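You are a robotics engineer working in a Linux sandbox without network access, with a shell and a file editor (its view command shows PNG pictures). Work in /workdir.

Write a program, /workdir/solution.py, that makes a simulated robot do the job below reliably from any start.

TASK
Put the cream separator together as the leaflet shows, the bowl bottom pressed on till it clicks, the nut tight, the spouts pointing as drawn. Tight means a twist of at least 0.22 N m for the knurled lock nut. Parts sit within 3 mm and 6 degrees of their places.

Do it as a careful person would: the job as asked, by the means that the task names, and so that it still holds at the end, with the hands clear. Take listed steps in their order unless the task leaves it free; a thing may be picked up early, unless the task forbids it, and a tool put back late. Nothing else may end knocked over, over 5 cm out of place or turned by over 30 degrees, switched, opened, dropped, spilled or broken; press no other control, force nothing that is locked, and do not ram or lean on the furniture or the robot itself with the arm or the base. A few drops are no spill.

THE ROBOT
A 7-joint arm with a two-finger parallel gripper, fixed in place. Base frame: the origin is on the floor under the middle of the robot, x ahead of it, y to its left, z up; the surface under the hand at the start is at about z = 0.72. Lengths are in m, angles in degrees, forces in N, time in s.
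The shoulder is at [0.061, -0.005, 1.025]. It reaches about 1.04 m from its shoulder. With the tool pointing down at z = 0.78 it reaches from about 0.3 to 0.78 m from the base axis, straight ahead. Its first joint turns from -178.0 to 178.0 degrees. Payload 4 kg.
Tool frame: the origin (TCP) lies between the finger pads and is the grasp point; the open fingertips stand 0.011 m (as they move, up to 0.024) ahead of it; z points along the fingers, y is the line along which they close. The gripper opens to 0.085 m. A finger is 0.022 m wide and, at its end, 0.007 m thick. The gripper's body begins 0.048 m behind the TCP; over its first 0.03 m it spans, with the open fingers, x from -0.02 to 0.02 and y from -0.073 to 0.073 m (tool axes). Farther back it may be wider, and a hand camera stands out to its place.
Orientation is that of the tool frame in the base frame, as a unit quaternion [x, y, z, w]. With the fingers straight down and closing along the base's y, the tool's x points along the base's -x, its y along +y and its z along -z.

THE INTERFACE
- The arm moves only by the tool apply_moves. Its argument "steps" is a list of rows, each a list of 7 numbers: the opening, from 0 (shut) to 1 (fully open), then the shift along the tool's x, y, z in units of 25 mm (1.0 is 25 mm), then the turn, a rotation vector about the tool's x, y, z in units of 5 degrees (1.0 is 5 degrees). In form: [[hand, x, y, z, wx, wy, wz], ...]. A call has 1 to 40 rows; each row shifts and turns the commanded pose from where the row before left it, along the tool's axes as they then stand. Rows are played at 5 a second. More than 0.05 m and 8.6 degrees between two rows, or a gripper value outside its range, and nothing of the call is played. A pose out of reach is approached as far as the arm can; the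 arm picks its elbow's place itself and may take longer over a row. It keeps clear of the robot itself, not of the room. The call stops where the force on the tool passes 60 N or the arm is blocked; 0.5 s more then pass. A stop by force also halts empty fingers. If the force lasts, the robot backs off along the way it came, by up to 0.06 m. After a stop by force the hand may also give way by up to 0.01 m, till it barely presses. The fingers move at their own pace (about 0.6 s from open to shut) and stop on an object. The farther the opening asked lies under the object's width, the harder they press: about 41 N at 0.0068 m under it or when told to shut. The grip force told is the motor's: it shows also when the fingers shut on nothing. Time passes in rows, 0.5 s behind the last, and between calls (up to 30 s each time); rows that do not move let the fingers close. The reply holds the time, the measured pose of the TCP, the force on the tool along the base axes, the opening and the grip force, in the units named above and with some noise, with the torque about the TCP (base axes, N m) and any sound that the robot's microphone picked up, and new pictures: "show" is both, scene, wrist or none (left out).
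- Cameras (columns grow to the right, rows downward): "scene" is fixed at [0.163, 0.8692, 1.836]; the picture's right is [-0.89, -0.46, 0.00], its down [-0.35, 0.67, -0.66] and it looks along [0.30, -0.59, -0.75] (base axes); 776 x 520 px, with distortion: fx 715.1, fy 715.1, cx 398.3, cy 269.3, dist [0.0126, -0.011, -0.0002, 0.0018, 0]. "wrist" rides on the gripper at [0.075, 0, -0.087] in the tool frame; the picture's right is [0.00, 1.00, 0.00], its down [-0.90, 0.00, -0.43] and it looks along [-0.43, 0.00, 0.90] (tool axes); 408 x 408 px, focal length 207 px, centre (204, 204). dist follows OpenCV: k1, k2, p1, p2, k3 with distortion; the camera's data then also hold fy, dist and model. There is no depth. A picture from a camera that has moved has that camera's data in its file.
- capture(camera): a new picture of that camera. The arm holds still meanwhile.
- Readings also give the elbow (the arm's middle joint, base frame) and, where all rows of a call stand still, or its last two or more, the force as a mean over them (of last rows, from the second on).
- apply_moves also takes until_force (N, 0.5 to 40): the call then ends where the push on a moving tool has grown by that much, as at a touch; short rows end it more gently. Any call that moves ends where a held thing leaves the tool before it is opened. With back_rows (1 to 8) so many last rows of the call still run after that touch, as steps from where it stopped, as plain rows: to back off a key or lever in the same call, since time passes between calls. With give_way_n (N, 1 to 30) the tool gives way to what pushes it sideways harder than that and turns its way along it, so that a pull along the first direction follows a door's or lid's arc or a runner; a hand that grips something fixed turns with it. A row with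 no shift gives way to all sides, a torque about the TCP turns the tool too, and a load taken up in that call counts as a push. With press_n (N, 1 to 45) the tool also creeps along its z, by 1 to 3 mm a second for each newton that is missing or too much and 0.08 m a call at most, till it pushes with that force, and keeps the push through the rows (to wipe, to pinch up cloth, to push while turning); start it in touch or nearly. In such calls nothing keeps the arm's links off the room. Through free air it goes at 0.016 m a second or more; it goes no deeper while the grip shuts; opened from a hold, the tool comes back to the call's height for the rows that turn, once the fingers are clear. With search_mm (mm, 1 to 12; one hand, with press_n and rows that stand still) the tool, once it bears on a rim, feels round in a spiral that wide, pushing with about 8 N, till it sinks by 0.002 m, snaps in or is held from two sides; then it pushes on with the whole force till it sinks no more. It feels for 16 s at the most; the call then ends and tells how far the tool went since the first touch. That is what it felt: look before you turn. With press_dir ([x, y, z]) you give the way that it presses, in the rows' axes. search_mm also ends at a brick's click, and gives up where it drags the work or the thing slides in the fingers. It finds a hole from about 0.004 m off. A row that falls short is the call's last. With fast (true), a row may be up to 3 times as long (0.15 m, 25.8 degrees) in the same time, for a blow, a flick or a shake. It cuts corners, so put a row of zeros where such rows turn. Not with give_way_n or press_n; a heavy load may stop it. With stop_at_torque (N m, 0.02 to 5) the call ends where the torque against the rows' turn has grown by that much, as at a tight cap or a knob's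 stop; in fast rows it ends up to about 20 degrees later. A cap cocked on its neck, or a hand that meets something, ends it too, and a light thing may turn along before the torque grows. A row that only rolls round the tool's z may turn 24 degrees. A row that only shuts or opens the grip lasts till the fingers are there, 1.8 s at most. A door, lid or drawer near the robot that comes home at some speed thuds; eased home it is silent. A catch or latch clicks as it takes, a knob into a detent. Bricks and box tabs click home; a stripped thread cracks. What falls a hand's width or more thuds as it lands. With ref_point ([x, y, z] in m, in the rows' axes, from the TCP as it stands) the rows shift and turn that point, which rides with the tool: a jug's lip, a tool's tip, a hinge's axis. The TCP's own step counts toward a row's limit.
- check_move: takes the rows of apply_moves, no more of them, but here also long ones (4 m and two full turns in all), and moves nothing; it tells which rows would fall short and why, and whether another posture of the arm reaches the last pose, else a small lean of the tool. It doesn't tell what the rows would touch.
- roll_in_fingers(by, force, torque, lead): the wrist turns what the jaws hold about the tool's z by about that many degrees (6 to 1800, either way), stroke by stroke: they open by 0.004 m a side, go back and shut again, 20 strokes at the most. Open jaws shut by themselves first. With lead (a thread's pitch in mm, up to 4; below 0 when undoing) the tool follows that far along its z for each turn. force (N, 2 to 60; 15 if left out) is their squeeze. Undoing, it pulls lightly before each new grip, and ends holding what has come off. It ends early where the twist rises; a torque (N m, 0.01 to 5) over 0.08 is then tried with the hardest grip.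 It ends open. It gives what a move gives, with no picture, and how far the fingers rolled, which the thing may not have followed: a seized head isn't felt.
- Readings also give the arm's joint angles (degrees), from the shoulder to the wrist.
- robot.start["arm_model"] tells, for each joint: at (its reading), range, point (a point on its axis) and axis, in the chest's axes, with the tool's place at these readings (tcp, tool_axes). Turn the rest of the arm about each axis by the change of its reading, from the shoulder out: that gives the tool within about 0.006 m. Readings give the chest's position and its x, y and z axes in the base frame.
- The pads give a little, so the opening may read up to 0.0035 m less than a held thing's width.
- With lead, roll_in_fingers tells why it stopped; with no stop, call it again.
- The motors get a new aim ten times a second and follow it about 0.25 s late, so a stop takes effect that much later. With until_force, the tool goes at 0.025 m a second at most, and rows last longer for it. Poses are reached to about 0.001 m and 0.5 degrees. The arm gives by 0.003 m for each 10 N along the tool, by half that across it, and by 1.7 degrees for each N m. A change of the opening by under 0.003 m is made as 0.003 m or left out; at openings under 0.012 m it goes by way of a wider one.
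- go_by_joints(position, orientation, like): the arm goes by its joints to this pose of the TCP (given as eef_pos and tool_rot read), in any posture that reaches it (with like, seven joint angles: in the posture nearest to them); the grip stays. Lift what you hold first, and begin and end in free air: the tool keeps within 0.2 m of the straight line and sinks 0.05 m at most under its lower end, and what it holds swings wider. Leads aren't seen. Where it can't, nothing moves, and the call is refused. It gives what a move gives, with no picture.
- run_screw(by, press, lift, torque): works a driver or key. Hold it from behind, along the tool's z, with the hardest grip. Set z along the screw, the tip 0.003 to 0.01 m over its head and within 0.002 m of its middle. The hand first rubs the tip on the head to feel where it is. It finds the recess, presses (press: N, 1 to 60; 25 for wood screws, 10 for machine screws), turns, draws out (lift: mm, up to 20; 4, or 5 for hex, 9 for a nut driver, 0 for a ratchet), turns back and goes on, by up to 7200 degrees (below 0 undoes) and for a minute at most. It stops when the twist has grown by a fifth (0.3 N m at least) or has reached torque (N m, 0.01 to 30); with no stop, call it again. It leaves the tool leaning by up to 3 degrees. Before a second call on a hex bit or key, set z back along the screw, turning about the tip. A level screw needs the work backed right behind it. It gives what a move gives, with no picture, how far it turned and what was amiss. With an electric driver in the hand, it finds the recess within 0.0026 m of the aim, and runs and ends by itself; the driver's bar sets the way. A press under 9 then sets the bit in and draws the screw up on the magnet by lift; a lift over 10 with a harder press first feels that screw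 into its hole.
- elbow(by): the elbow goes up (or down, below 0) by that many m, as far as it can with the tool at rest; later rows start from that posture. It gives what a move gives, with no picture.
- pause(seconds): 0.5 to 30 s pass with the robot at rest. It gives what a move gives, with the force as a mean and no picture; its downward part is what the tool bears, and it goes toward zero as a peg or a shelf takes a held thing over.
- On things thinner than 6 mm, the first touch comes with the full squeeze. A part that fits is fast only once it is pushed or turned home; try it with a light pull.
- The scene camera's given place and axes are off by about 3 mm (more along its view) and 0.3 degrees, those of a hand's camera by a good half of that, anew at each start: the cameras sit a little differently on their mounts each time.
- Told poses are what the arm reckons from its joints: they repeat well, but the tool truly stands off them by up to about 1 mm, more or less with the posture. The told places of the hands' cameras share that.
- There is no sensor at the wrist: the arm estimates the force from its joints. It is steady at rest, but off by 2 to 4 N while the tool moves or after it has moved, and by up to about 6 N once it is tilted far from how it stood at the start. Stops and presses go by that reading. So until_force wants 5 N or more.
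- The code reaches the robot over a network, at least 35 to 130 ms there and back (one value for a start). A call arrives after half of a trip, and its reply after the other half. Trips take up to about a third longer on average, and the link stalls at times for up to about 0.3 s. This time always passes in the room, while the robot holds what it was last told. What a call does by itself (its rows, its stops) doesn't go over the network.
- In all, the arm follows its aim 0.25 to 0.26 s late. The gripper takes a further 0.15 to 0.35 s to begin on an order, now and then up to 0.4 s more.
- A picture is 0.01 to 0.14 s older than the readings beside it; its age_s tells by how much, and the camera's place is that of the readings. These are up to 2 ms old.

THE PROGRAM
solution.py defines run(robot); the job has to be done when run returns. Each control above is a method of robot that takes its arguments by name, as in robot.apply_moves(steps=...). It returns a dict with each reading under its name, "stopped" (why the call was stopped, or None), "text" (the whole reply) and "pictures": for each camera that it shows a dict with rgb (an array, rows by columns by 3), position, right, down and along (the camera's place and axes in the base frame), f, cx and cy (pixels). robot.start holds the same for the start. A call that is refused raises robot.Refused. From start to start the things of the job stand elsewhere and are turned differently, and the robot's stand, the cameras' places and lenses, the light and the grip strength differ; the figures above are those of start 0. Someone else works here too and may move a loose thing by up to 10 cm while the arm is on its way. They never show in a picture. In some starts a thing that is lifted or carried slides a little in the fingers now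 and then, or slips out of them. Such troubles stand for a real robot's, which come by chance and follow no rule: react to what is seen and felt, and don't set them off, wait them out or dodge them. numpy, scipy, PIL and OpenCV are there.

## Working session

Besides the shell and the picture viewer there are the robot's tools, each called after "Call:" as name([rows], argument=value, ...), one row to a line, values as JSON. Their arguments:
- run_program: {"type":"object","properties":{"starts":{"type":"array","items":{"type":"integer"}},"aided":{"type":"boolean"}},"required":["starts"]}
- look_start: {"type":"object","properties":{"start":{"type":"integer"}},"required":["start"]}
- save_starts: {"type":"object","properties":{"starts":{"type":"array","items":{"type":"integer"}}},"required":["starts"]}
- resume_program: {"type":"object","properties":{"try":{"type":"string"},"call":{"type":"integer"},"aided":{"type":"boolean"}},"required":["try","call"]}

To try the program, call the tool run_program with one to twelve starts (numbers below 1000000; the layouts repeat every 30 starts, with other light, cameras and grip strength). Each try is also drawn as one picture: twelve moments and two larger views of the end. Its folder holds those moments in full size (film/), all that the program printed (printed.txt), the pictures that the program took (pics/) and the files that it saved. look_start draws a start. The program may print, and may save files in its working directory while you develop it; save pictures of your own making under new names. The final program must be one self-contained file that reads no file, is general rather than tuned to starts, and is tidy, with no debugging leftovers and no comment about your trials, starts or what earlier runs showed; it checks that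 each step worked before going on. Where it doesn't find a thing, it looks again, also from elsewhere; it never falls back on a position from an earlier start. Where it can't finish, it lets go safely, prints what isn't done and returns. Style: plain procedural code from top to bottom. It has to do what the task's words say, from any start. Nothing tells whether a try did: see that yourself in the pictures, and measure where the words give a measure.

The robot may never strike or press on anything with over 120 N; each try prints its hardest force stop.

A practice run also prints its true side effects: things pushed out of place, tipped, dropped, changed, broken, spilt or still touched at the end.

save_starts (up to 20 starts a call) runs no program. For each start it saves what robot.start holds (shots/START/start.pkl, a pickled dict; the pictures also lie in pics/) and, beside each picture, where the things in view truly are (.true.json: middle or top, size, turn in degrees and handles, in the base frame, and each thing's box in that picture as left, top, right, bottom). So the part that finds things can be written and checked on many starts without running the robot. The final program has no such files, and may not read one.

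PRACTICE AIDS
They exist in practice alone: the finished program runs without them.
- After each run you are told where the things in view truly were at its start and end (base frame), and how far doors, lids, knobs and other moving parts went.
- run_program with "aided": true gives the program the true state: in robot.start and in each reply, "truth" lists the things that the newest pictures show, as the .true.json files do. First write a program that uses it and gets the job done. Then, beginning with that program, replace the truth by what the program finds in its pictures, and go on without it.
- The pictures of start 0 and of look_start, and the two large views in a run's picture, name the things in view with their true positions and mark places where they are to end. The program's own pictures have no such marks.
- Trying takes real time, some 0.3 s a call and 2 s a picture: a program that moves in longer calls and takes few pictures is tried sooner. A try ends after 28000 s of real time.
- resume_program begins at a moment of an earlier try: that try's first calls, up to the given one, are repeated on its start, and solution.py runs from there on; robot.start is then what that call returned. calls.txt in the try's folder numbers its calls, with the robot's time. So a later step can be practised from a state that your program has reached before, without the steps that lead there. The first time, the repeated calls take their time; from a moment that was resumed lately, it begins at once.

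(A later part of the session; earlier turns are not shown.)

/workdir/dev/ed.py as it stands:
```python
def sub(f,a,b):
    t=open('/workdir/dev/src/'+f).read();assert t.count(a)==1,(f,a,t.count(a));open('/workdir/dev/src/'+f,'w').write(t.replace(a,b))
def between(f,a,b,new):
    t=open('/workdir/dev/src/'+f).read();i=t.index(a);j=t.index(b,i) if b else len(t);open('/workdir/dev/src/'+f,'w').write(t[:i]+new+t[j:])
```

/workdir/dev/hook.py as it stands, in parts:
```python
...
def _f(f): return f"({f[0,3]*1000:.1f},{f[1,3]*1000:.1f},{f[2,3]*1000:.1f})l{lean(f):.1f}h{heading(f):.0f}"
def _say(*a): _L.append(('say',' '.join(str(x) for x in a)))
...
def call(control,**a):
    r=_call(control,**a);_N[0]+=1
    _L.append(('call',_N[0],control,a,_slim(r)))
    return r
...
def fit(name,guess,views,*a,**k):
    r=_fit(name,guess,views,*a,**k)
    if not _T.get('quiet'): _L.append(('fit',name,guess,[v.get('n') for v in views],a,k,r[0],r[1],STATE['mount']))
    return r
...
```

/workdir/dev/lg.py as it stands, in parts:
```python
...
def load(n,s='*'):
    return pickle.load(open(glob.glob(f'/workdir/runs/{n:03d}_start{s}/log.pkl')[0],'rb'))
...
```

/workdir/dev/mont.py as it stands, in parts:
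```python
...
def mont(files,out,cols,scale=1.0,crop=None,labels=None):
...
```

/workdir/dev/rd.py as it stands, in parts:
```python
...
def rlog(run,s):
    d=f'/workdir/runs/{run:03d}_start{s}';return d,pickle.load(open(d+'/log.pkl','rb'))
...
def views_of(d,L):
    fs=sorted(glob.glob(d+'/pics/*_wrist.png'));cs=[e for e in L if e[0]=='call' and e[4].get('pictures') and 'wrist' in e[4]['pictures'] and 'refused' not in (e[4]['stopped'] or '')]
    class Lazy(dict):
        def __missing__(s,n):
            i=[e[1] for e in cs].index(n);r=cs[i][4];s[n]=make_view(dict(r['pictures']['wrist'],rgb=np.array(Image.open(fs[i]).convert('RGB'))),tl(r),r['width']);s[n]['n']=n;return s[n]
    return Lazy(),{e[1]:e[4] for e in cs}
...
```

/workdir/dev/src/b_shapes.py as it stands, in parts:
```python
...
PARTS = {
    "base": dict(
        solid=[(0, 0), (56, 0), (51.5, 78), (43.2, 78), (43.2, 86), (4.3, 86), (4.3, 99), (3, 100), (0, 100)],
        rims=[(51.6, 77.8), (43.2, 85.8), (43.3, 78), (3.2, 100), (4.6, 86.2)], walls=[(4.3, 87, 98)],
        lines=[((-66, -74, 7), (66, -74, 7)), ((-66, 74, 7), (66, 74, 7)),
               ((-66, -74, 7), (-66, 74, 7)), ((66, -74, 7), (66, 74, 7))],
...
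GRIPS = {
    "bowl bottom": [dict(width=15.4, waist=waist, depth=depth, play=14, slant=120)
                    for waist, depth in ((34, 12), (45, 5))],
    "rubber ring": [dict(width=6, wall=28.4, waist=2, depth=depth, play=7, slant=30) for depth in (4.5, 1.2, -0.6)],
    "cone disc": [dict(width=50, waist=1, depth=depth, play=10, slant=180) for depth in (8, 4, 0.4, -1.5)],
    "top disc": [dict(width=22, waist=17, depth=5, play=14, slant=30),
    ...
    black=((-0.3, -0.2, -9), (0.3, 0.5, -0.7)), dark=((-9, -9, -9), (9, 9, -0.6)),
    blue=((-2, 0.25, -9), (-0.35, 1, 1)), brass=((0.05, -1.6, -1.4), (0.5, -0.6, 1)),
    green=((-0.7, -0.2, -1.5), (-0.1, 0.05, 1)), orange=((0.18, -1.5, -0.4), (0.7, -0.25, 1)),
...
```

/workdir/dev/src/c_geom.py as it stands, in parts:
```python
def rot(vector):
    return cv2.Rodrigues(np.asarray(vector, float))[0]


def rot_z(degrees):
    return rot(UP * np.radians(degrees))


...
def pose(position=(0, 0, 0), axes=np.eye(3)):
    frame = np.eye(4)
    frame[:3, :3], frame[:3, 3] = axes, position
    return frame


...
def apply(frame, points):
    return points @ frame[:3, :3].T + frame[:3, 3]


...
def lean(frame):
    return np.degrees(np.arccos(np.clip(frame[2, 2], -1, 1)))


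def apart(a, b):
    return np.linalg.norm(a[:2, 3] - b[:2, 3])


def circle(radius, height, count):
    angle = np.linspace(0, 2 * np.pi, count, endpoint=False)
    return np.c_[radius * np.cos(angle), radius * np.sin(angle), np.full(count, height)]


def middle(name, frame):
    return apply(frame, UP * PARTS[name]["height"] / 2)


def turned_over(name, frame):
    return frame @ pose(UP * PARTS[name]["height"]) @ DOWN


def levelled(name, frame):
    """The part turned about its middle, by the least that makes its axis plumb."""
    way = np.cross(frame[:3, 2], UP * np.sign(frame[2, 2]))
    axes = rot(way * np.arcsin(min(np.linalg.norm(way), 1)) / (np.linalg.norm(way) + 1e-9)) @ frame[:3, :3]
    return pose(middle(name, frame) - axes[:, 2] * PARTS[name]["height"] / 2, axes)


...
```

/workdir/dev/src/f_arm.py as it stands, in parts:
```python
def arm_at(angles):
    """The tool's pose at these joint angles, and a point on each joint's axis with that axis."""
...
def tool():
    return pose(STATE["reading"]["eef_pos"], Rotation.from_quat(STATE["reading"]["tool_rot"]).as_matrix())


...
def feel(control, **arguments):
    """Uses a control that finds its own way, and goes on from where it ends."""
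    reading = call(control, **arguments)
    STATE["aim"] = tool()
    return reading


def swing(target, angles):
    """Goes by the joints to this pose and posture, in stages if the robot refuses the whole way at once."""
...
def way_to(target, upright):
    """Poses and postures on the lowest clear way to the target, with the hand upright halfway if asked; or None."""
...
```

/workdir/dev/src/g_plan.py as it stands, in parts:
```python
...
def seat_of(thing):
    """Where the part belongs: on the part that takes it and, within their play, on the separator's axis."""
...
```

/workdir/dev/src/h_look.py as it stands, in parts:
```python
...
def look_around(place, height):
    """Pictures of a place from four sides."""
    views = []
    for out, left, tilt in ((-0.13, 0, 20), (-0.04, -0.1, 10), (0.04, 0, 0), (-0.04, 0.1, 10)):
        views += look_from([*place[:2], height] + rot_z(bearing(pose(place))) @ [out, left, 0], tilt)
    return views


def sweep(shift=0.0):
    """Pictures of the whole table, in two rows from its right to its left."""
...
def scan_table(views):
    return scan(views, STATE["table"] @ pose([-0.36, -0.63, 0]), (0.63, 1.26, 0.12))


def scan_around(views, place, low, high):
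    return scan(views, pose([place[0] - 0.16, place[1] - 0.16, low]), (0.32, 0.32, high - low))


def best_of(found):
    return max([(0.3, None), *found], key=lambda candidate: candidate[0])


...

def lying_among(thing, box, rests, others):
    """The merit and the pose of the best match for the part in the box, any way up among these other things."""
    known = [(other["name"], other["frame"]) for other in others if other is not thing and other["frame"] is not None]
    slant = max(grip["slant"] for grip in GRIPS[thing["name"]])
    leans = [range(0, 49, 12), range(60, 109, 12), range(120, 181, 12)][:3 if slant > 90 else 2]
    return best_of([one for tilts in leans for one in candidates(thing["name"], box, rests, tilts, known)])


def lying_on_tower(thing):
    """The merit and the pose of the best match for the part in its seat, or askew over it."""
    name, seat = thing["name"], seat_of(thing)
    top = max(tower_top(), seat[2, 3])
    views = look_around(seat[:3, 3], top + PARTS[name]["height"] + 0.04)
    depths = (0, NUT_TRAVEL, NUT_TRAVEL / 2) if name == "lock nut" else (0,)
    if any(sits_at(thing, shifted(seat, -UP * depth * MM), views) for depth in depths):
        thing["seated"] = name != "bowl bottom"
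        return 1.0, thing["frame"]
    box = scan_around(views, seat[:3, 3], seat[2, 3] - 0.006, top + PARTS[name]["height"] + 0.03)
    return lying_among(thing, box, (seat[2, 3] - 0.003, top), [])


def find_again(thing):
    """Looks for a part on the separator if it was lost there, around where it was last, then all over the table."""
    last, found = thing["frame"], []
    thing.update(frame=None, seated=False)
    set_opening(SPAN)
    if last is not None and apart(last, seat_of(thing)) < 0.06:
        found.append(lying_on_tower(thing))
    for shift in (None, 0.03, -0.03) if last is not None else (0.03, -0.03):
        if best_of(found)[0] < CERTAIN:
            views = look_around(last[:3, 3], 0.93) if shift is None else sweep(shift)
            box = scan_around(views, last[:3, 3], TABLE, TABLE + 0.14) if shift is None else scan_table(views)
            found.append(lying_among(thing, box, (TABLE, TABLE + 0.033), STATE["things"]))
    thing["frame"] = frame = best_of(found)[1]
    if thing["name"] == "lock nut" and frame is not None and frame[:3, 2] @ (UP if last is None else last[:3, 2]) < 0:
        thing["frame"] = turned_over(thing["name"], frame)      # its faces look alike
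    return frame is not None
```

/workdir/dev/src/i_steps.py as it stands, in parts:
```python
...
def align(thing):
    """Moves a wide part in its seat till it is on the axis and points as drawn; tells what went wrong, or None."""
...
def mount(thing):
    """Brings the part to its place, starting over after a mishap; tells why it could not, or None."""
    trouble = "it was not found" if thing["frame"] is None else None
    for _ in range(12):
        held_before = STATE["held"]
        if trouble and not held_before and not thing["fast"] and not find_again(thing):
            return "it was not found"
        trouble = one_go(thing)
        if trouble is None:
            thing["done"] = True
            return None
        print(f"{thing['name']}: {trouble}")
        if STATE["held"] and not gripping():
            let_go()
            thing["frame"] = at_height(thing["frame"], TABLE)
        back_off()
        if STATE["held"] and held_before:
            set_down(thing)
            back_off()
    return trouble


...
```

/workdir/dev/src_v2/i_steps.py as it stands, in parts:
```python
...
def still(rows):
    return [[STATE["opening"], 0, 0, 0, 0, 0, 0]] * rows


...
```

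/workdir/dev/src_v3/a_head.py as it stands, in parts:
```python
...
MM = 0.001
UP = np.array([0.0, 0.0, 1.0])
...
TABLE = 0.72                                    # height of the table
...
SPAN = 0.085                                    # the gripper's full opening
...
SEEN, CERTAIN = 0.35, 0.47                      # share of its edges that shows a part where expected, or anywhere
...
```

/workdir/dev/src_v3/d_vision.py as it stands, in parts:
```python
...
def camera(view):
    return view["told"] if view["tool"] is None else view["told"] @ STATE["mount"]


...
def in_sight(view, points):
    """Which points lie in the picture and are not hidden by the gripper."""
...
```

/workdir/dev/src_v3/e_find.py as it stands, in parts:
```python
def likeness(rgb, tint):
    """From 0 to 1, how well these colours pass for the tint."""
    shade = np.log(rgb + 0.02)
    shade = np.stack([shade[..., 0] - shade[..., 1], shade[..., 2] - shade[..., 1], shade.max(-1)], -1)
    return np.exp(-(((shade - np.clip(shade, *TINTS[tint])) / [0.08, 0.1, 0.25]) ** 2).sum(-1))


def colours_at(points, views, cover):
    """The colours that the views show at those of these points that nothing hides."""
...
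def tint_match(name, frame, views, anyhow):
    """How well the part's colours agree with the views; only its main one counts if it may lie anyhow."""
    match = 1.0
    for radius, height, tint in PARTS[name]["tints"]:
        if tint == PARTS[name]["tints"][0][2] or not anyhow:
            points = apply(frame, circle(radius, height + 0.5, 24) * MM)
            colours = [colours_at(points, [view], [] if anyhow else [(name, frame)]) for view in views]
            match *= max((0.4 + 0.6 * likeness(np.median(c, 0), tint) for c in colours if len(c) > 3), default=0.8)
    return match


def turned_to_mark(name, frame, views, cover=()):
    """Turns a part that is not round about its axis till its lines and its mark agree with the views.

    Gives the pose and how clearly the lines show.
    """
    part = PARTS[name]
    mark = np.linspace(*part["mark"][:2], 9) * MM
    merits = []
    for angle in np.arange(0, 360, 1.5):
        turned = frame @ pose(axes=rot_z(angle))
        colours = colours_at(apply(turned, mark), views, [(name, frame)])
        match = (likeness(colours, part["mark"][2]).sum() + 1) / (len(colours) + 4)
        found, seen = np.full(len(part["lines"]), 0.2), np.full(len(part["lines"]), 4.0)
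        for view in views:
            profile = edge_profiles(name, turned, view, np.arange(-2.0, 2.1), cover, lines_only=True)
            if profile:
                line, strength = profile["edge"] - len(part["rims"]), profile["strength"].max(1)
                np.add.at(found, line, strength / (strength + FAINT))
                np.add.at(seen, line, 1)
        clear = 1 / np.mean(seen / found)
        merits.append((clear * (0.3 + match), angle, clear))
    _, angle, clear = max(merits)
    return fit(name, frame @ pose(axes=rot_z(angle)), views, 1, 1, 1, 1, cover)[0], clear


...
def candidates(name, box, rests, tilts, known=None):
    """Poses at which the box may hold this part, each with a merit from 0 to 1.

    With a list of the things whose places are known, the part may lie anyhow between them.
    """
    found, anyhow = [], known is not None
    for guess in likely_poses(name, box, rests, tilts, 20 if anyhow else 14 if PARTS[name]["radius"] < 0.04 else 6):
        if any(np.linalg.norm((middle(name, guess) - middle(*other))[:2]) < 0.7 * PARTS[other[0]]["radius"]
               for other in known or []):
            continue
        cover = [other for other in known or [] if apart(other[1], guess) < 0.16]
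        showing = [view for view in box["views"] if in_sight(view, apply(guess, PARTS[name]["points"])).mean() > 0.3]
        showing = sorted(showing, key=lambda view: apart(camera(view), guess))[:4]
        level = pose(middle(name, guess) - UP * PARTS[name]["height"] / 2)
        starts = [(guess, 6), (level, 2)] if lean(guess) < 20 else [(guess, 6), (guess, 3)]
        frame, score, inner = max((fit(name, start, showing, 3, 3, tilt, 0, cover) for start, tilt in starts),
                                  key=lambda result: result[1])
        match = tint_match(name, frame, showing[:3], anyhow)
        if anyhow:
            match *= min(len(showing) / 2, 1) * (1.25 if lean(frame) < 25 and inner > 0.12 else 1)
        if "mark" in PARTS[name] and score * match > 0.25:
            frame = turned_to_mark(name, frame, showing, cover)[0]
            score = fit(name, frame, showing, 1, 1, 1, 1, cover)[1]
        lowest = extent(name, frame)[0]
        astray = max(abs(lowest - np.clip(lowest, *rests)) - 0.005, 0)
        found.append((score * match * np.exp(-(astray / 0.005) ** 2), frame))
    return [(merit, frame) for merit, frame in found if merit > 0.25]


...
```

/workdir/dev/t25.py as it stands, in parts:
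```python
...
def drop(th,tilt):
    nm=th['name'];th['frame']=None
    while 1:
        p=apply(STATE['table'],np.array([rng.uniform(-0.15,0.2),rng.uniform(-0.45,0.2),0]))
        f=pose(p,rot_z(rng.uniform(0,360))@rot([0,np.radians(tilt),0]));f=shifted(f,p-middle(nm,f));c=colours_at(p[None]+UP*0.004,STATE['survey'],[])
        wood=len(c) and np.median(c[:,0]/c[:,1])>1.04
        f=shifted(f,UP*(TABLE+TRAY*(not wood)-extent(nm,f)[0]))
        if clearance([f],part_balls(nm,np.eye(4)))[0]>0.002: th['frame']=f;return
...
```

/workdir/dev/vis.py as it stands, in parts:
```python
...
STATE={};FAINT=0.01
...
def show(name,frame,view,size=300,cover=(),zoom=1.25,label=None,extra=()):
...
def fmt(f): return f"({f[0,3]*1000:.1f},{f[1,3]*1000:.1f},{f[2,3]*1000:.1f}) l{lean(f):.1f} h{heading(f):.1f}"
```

```bash
cd /workdir/dev; python3 - <<'E'
from rd import *
d,L=rlog(26,17);W,R=views_of(d,L)
e=[e for e in L if e[0]=='enter' and e[1]=='find_again'][1];STATE.update(pickle.loads(e[4]))
views=[W[n] for n in (346,348,350,352)]
g=pose([0.4925,0.0635,0.7379],rot_z(160)@rot([0,np.pi/2,0]))
best=max((fit('lock nut',pose(np.array([0.486,0.068,0.736])-rot_z(a)[:,0]*0.006,rot_z(a)@rot([0,np.pi/2,0])),views,2,2,8) for a in range(0,360,20)),key=lambda f:f[1])
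print(fmt(best[0]),best[1:],tint_match('lock nut',best[0],views[:3],True))
ims=[show('lock nut',best[0],v,300,zoom=2) for v in views]
f=pose([0.8837,-0.3589,0.7456],rot_z(0)@rot([0,2.09,0]))
vs=sorted([W[n] for n in range(354,369,2)],key=lambda v:apart(camera(v),f))[:4]
ims+=[show('lock nut',f,v,300,zoom=4) for v in vs]
mont(ims,'m1.png',4)
E
```

```text
(480.1,70.8,736.2) l90.6 h-30.5 (np.float64(0.5046576561866262), np.float64(0.36853278483704177)) 1.0
```

View /workdir/dev/m1.png

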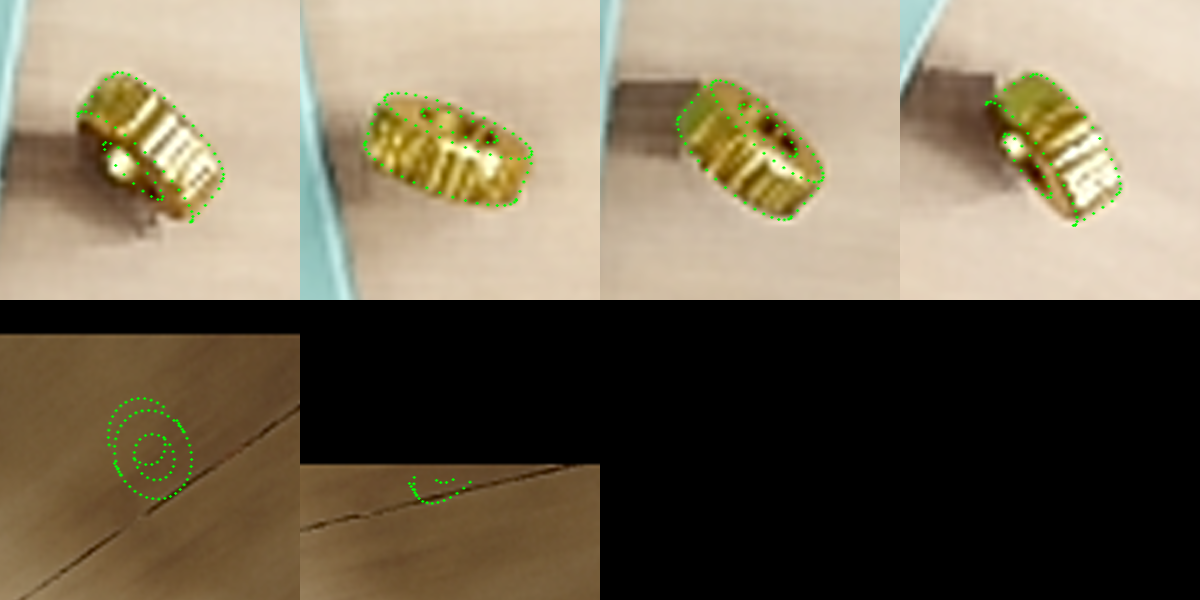

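```bash
cd /workdir/dev; python3 - <<'E'
from ed import *
between('e_find.py','        level = pose(middle(name, guess)','        if "mark" in PARTS[name] and score','''        starts = [(guess, 6), (levelled(name, guess), 2) if abs(guess[2, 2]) > 0.94 else (guess, 12)]
        frame, score, inner = max((fit(name, start, showing, 3, 3, tilt, 0, cover) for start, tilt in starts),
                                  key=lambda result: result[1])
        match = tint_match(name, frame, showing[:3], anyhow)
        if anyhow and score * match > 0.2:
            frame, score, inner = max((frame, score, inner), fit(name, frame, showing, 2, 2, 8, 0, cover),
                                      key=lambda result: result[1])
            shown = sum(in_sight(view, apply(frame, PARTS[name]["points"])).mean() for view in showing)
            match *= min(shown / 2, 1) * (1.25 if lean(frame) < 25 and inner > 0.12 else 1)
''')
sub('b_shapes.py','brass=((0.05, -1.6, -1.4), (0.5, -0.6, 1))','brass=((0.05, -2, -1.4), (0.5, -0.75, 1))')
between('h_look.py','def lying_among(','def lying_on_tower','''def lying_among(thing, box, rests, others):
    """Merits and poses of the matches for the part in the box, any way up among these other things."""
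    known = [(other["name"], other["frame"]) for other in others if other is not thing and other["frame"] is not None]
    slant = max(grip["slant"] for grip in GRIPS[thing["name"]])
    leans = [range(0, 49, 12), range(60, 109, 12), range(120, 181, 12)][:3 if slant > 90 else 2]
    return [match for tilts in leans for match in candidates(thing["name"], box, rests, tilts, known)]


def lying_around(thing, place):
    """The matches for the part on the table around this place."""
    box = scan_around(look_around(place, 0.93), place, TABLE, TABLE + 0.14)
    return lying_among(thing, box, (TABLE, TABLE + 0.033), STATE["things"])


''')
sub('h_look.py','"""The merit and the pose of the best match for the part in its seat, or askew over it."""','"""The matches for the part in its seat, or askew over it."""')
sub('h_look.py','        return 1.0, thing["frame"]\n','        return [(1.0, thing["frame"])]\n')
between('h_look.py','    if last is not None and apart(last, seat_of(thing)) < 0.06:','    thing["frame"] = frame = best_of','''    if last is not None and apart(last, seat_of(thing)) < 0.1:
        found += lying_on_tower(thing)
    if last is not None and best_of(found)[0] < CERTAIN:
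        found += lying_around(thing, last[:3, 3])
    for shift in (0.03, -0.03):
        if best_of(found)[0] < CERTAIN:
            hints = lying_among(thing, scan_table(sweep(shift)), (TABLE, TABLE + 0.033), STATE["things"])
            for _ in range(4):
                hint = max([(0, None), *hints], key=lambda match: match[0])[1]
                if hint is not None and best_of(found)[0] < CERTAIN:
                    found += lying_around(thing, hint[:3, 3])
                    hints = [match for match in hints if apart(match[1], hint) > 0.08]
''')
E
cat > t29.py <<'E'
"""t29.py RUN:START ...: repeats each close search of a log offline"""
from rd import *
for a in sys.argv[1:]:
    run,s=a.split(':');d,L=rlog(int(run),s);W,R=views_of(d,L)
    for i,e in enumerate(L):
        if e[0]=='enter' and e[1]=='find_again':
            STATE.update(pickle.loads(e[4]));th=next(t for t in STATE['things'] if not t['done']);last=th['frame'];th['frame']=None
            ns=[n for n in R if e[3]<n<=e[3]+24 and R[n].get('pictures') and 'refused' not in (R[n]['stopped'] or '')]
            ns=ns[4:8] if apart(last,seat_of(th))<0.06 else ns[:4]
            box=scan_around([W[n] for n in ns],last[:3,3],TABLE,TABLE+0.14)
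            c=sorted(lying_among(th,box,(TABLE,TABLE+0.033),STATE['things']),key=lambda c:-c[0])[:3]
            print(a,e[3],th['name'],[(round(float(m),2),fmt(f)[:-6]) for m,f in c])
E
python3 t29.py 26:17 25:17 22:24 22:15 22:16
```

```text
26:17 311 lock nut [(0.79, '(476.9,68.0,720.1) l0.3'), (0.6, '(476.8,67.4,731.4) l173.2'), (0.38, '(475.6,71.0,721.5) l34.2')]
26:17 343 lock nut [(0.38, '(492.7,63.7,738.3) l99.'), (0.29, '(491.0,65.4,730.1) l35.2')]
26:17 372 lock nut [(0.32, '(864.7,-386.7,750.0) l77.2'), (0.31, '(868.0,-446.9,735.0) l78.0'), (0.3, '(866.4,-505.2,735.7) l73.5')]
26:17 401 lock nut [(0.35, '(891.6,-364.4,736.6) l100.'), (0.3, '(866.1,-400.0,743.5) l78.'), (0.3, '(864.6,-362.8,750.3) l77.')]
26:17 430 lock nut [(0.3, '(865.3,-355.2,747.0) l78.'), (0.3, '(1003.5,-235.2,754.8) l50.'), (0.29, '(865.1,-497.1,739.6) l72.9')]
26:17 461 lock nut [(0.34, '(892.3,-420.5,734.8) l101.7'), (0.33, '(891.9,-351.2,735.8) l101.2'), (0.29, '(868.0,-404.4,735.6) l77.')]
26:17 513 lock nut [(0.44, '(491.1,64.1,737.2) l92.5 '), (0.32, '(482.4,66.6,740.4) l143.7 '), (0.28, '(490.1,69.3,730.5) l40.1')]
25:17 311 lock nut [(0.79, '(477.5,66.8,720.0) l3.'), (0.62, '(476.7,66.1,731.5) l172.3'), (0.29, '(475.7,69.9,721.7) l39.4')]
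25:17 343 lock nut [(0.32, '(476.4,95.8,725.0) l18.6')]
22:24 241 top disc [(0.81, '(532.5,211.5,719.9) l1.8'), (0.37, '(560.8,99.3,755.1) l90.3'), (0.29, '(569.1,94.8,746.8) l91.')]
22:24 351 lock nut [(0.86, '(480.6,212.5,719.8) l4.'), (0.65, '(480.9,211.7,731.5) l177.2'), (0.3, '(481.7,210.5,729.8) l52.')]
22:24 486 float [(0.58, '(749.3,593.1,719.9) l0.9'), (0.29, '(750.3,595.9,740.7) l52.5'), (0.26, '(731.8,591.0,753.1) l117.')]
22:24 512 float [(0.69, '(478.4,-85.6,743.2) l174.6 h'), (0.59, '(478.2,-83.9,727.5) l7.2')]
22:24 537 float [(0.69, '(478.4,-135.5,744.1) l175.2'), (0.58, '(477.9,-134.3,728.4) l5.5')]
22:24 554 float [(0.39, '(564.0,-88.0,743.4) l176.8 '), (0.36, '(563.6,-86.9,727.7) l5.')]
22:15 245 top disc [(0.89, '(642.0,478.4,720.8) l0.8'), (0.4, '(784.3,425.3,742.8) l89.'), (0.38, '(772.7,323.5,745.9) l79.0')]
22:15 315 lock nut [(0.87, '(728.5,315.3,720.9) l0.3'), (0.67, '(728.4,315.2,733.1) l179.8 '), (0.34, '(727.8,320.0,735.9) l48.')]
22:15 336 lock nut [(0.87, '(735.2,335.1,720.9) l1.'), (0.67, '(735.3,334.8,732.9) l179.4'), (0.27, '(581.8,432.2,730.4) l68.')]
22:16 280 lock nut [(0.67, '(544.0,459.7,726.6) l6.5'), (0.61, '(545.7,458.1,725.9) l17.'), (0.49, '(544.9,460.2,737.7) l175.0 h')]
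22:16 303 lock nut [(0.61, '(492.6,312.3,719.7) l1.8'), (0.47, '(493.3,311.2,730.6) l169.7 ')]
```

```bash
cd /workdir/dev; cat > t30.py <<'E'
"""upright vs turned-over fits in the close views of each grasp"""
from rd import *
name=sys.argv[1]
for run in (20,21,22):
  for d in sorted(glob.glob(f'/workdir/runs/{run:03d}_start*')):
    try: L=pickle.load(open(d+'/log.pkl','rb'))
    except: continue
    W,R=views_of(d,L);o=[]
    for i,e in enumerate(L):
        if e[0]=='enter' and e[1]=='grasp' and e[2]==name and len(o)<5:
            fs=[]
            for f in L[i+1:]:
                if f[0]=='say' and f[1].startswith('grasp'): break
                if f[0]=='fit': fs.append(f)
            if not fs or len(fs[-1][3])<2: continue
            f=fs[-1];STATE['mount']=f[8];views=[W[n] for n in f[3]];g=f[6] if lean(f[6])<90 else turned_over(name,f[6])
            t=[t['tilt'] for t in R[f[3][-1]].get('truth',[]) if t['name']==name]
            a=fit(name,g,views,1,1,1);b=fit(name,turned_over(name,g),views,1,2,1)
            o.append(f"T{t[0] if t else '?'} up{a[1]:.2f}/{a[2]:.2f} dn{b[1]:.2f}/{b[2]:.2f}")
            if name=='cone disc' and len(o)>1: break
    if o: print(d[-9:],*o,sep=' | ')
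E
python3 t30.py float; python3 t30.py "cone disc" | head -8;  python3 t30.py "top disc" | head -5
```

```text
20_start3 | T0 up0.70/0.44 dn0.77/0.00
20_start4 | T0 up0.71/0.28 dn0.81/0.00
20_start7 | T0 up0.74/0.37 dn0.77/0.00
1_start18 | T0 up0.67/0.33 dn0.75/0.00
1_start19 | T0 up0.62/0.45 dn0.65/0.00
1_start20 | T0 up0.75/0.34 dn0.83/0.00
1_start21 | T0 up0.65/0.35 dn0.71/0.00
1_start22 | T8 up0.62/0.31 dn0.66/0.00 | T0 up0.69/0.37 dn0.78/0.00 | T0 up0.68/0.36 dn0.75/0.00 | T0 up0.69/0.27 dn0.78/0.00 | T0 up0.68/0.26 dn0.79/0.00
2_start11 | T12 up0.51/0.20 dn0.58/0.00
2_start12 | T0 up0.79/0.42 dn0.89/0.00
2_start14 | T0 up0.71/0.34 dn0.82/0.00
2_start15 | T0 up0.70/0.46 dn0.77/0.00
2_start16 | T0 up0.64/0.36 dn0.73/0.00
2_start17 | T0 up0.73/0.44 dn0.76/0.00
2_start22 | T8 up0.59/0.29 dn0.64/0.00
2_start24 | T0 up0.77/0.44 dn0.86/0.00 | T180 up0.58/0.05 dn0.74/0.00 | T180 up0.61/0.07 dn0.65/0.00 | T180 up0.62/0.05 dn0.65/0.00
22_start6 | T11 up0.54/0.29 dn0.59/0.00
20_start3 | T0 up0.78/0.75 dn0.63/0.11 | T0 up0.72/0.82 dn0.55/0.04
20_start4 | T0 up0.78/0.79 dn0.57/0.09 | T0 up0.78/0.82 dn0.59/0.03
20_start6 | T0 up0.77/0.76 dn0.61/0.09 | T0 up0.77/0.82 dn0.60/0.07
20_start7 | T0 up0.82/0.70 dn0.66/0.06 | T0 up0.76/0.70 dn0.60/0.06
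1_start11 | T0 up0.81/0.86 dn0.62/0.07 | T0 up0.78/0.82 dn0.61/0.11
1_start17 | T0 up0.81/0.75 dn0.67/0.11 | T0 up0.79/0.73 dn0.63/0.09
1_start18 | T0 up0.69/0.78 dn0.53/0.04 | T0 up0.69/0.80 dn0.52/0.06
1_start19 | T0 up0.80/0.80 dn0.64/0.12 | T0 up0.76/0.74 dn0.60/0.08
20_start3 | T0 up0.72/0.74 dn0.63/0.02
20_start4 | T0 up0.71/0.81 dn0.65/0.06
20_start6 | T0 up0.68/0.84 dn0.51/0.20
20_start7 | T0 up0.71/0.75 dn0.65/0.01
1_start11 | T0 up0.81/0.72 dn0.59/0.02
```

```bash
cd /workdir/dev; cat > t31.py <<'E'
from rd import *
for a in sys.argv[1:]:
    run,s=a.split(':');d,L=rlog(int(run),s);W,R=views_of(d,L)
    for i,e in enumerate(L):
        if e[0]=='enter' and e[1]=='find_again':
            STATE.update(pickle.loads(e[4]));th=next(t for t in STATE['things'] if not t['done']);last=th['frame'];name=th['name']
            nx=next(x for x in L[i+1:] if x[0]=='enter' and x[1]=='put');f=next(t for t in pickle.loads(nx[4])['things'] if not t['done'])['frame']
            ns=[n for n in R if e[3]<n<=e[3]+24 and R[n].get('pictures') and 'refused' not in (R[n]['stopped'] or '')][:4];views=[W[n] for n in ns]
            if apart(f,last)>0.15: continue
            if name=='float':
                g=levelled(name,f);g=g if g[2,2]>0 else turned_over(name,g);r=fit(name,g,views,2,3,2)
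                print(a,e[3],'inner %.2f score %.2f'%(r[2],r[1]),[t['tilt'] for t in R[ns[-1]].get('truth',[]) if t['name']==name])
            if name=='lock nut':
                o=[]
                for v in views:
                    c=colours_at(apply(f,np.vstack([circle(11.5,12.5,24),circle(11.5,0,24)])*MM),[v],[])
                    if len(c): l=np.log(c+0.02);o.append('%.2f/%.2f'%(np.median(l[:,2]-l[:,1]),np.quantile(l[:,2]-l[:,1],0.25)))
                print(a,e[3],fmt(f),*o)
E
python3 t31.py 21:22 22:24 26:17 25:17 22:15 22:16
```

```text
21:22 398 inner 0.02 score 0.07 [0]
21:22 422 inner 0.04 score 0.06 [0]
21:22 446 inner 0.04 score 0.06 [0]
21:22 470 inner 0.03 score 0.06 [0]
21:22 507 inner 0.06 score 0.07 [0]
22:24 351 (480.9,212.3,719.8) l1.8 h-0.0 -0.95/-0.99 -1.10/-1.16 -0.78/-0.84 -0.06/-0.13
22:24 486 inner 0.06 score 0.58 [180]
22:24 512 inner 0.05 score 0.58 [180]
22:24 537 inner 0.07 score 0.59 [180]
22:24 554 inner 0.06 score 0.56 [180]
26:17 372 (872.8,-356.6,740.4) l59.7 h0.3 -0.56/-0.59 -0.59/-0.61 -0.57/-0.58
26:17 401 (872.8,-356.6,740.4) l59.7 h0.3 -0.58/-0.60 -0.58/-0.59 -0.56/-0.57
26:17 430 (872.8,-356.6,740.4) l59.7 h0.3 -0.57/-0.58 -0.60/-0.62 -0.58/-0.59
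26:17 461 (872.8,-356.6,740.4) l59.7 h0.3 -0.57/-0.58 -0.58/-0.60 -0.58/-0.58
25:17 311 (475.4,96.3,725.6) l24.0 h105.1 -0.17/-0.34 -0.18/-0.24 -0.19/-0.29 -0.18/-0.27
25:17 343 (475.4,96.3,725.6) l24.0 h105.1 -0.09/-0.13 -0.86/-0.88 -0.54/-0.65 -0.02/-0.75
22:15 315 (728.5,315.3,720.9) l0.3 h-0.0 -1.24/-1.28 -1.11/-1.17 -1.30/-1.31 -0.96/-1.02
22:15 336 (735.2,335.1,720.9) l1.7 h0.0 -1.26/-1.31 -1.16/-1.22 -1.32/-1.34 -1.05/-1.12
22:16 280 (544.0,459.7,726.6) l6.5 h-0.1 -1.23/-1.29 -1.27/-1.36 -1.07/-1.12 -1.22/-1.28
22:16 303 (492.8,312.3,719.8) l1.0 h0.0 -1.26/-1.29 -1.24/-1.32 -1.22/-1.26 -1.08/-1.14
```

```bash
cd /workdir/dev; python3 - <<'E'
from ed import *
sub('e_find.py','match = tint_match(name, frame, showing[:3], anyhow)','match = tint_match(name, frame, showing if anyhow else showing[:3], anyhow)')
between('e_find.py','    match = 1.0\n    for radius, height, tint','def turned_to_mark','''    match, least = 1.0, 0.25 if anyhow else 0.4
    for radius, height, tint in PARTS[name]["tints"]:
        if tint == PARTS[name]["tints"][0][2] or not anyhow:
            points = apply(frame, circle(radius, height + 0.5, 24) * MM)
            colours = [colours_at(points, [view], [] if anyhow else [(name, frame)]) for view in views]
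            like = max((likeness(np.median(some, 0), tint) for some in colours if len(some) > 3), default=0.67)
            match *= least + (1 - least) * like
    return match


''')
between('h_look.py','    thing["frame"] = frame = best_of',None,'''    frame = best_of(found)[1]
    thing["frame"] = frame if frame is None or thing["seated"] else right_way_up(thing["name"], frame, last)
    return frame is not None
''')
sub('h_look.py','def find_again(thing):','''def right_way_up(name, frame, last):
    """Tells apart the like faces of the nut by how it lay last, and those of the float by its knob."""
    if name == "lock nut" and frame[:3, 2] @ (UP if last is None else last[:3, 2]) < 0:
        return turned_over(name, frame)
    if name == "float" and abs(frame[2, 2]) > 0.8:
        upright = frame if frame[2, 2] > 0 else turned_over(name, frame)
        upright, _, knob = fit(name, upright, look_around(frame[:3, 3], frame[2, 3] + 0.08), 2, 3, 3)
        return upright if knob > 0.13 else turned_over(name, upright)
    return frame


def find_again(thing):''')
sub('i_steps.py','    for _ in range(12):\n        held_before','    for _ in range(16):\n        held_before')
E
cat > drop.py <<'E'


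# ---- practice only: lets go of some parts on their way ----
_D={}
_carry=carry_over_seat;_travel=travel
def carry_over_seat(thing):
    if not _D:
        rng=_D['rng']=np.random.default_rng(int(abs(STATE['table'][0,3]*1e7+STATE['table'][1,3]*1e6))+SEED)
        _D['names']=list(rng.choice(NAMES,COUNT,replace=False));print('drops:',*_D['names'],sep=' / ')
    _D['now']=thing['name'] in _D['names'] and (thing['name']!='cone disc' or _D['rng'].random()<0.4)
    try: return _carry(thing)
    finally: _D['now']=False
def travel(target):
    if not _D.get('now') or target is None or not STATE['held']: return _travel(target)
    way=way_to(target,False)
    if not way: return _travel(target)
    _D['now']=False;_D['names'].remove(STATE['held']['name'])
    pts=[tool()]+[s for s,_ in way];k=int(np.argmax([apart(a,b) for a,b in zip(pts,pts[1:])]))
    for s,a in way[:k]: swing(s,a)
    f=_D['rng'].uniform(0.05,0.85);a0=np.array(STATE['reading']['joint angles']);mid=a0+(way[k][1]-a0)*f
    swing(arm_at(mid)[0],mid)
    v=(arm_at(mid+(way[k][1]-a0)*0.02)[0]-arm_at(mid)[0])[:3,3];v=tool()[:3,:3].T@v/np.linalg.norm(v)*_D['rng'].uniform(0.1,0.45)
    op=min((STATE['jaws']['width']+_D['rng'].uniform(2,8))*MM/SPAN,1)
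    feel('apply_moves',steps=[[op,*v.tolist(),0,0,0]]*4);_say('dropped',STATE['held']['name'],'->',_f(tool()@STATE['grip']))
    call('apply_moves',steps=[[op,0,0,0,0,0,0]]*3)
    call('apply_moves',steps=still(3))
    return 'the held thing left the tool (practice)'
SEED=0;COUNT=4
NAMES=["bowl bottom","rubber ring","cone disc","top disc","bowl hood","lock nut","skim milk spout","cream spout","float chamber","float","milk tank","tap pin"]
E
./build.sh hook.py drop.py
```

```text
(no output)
```

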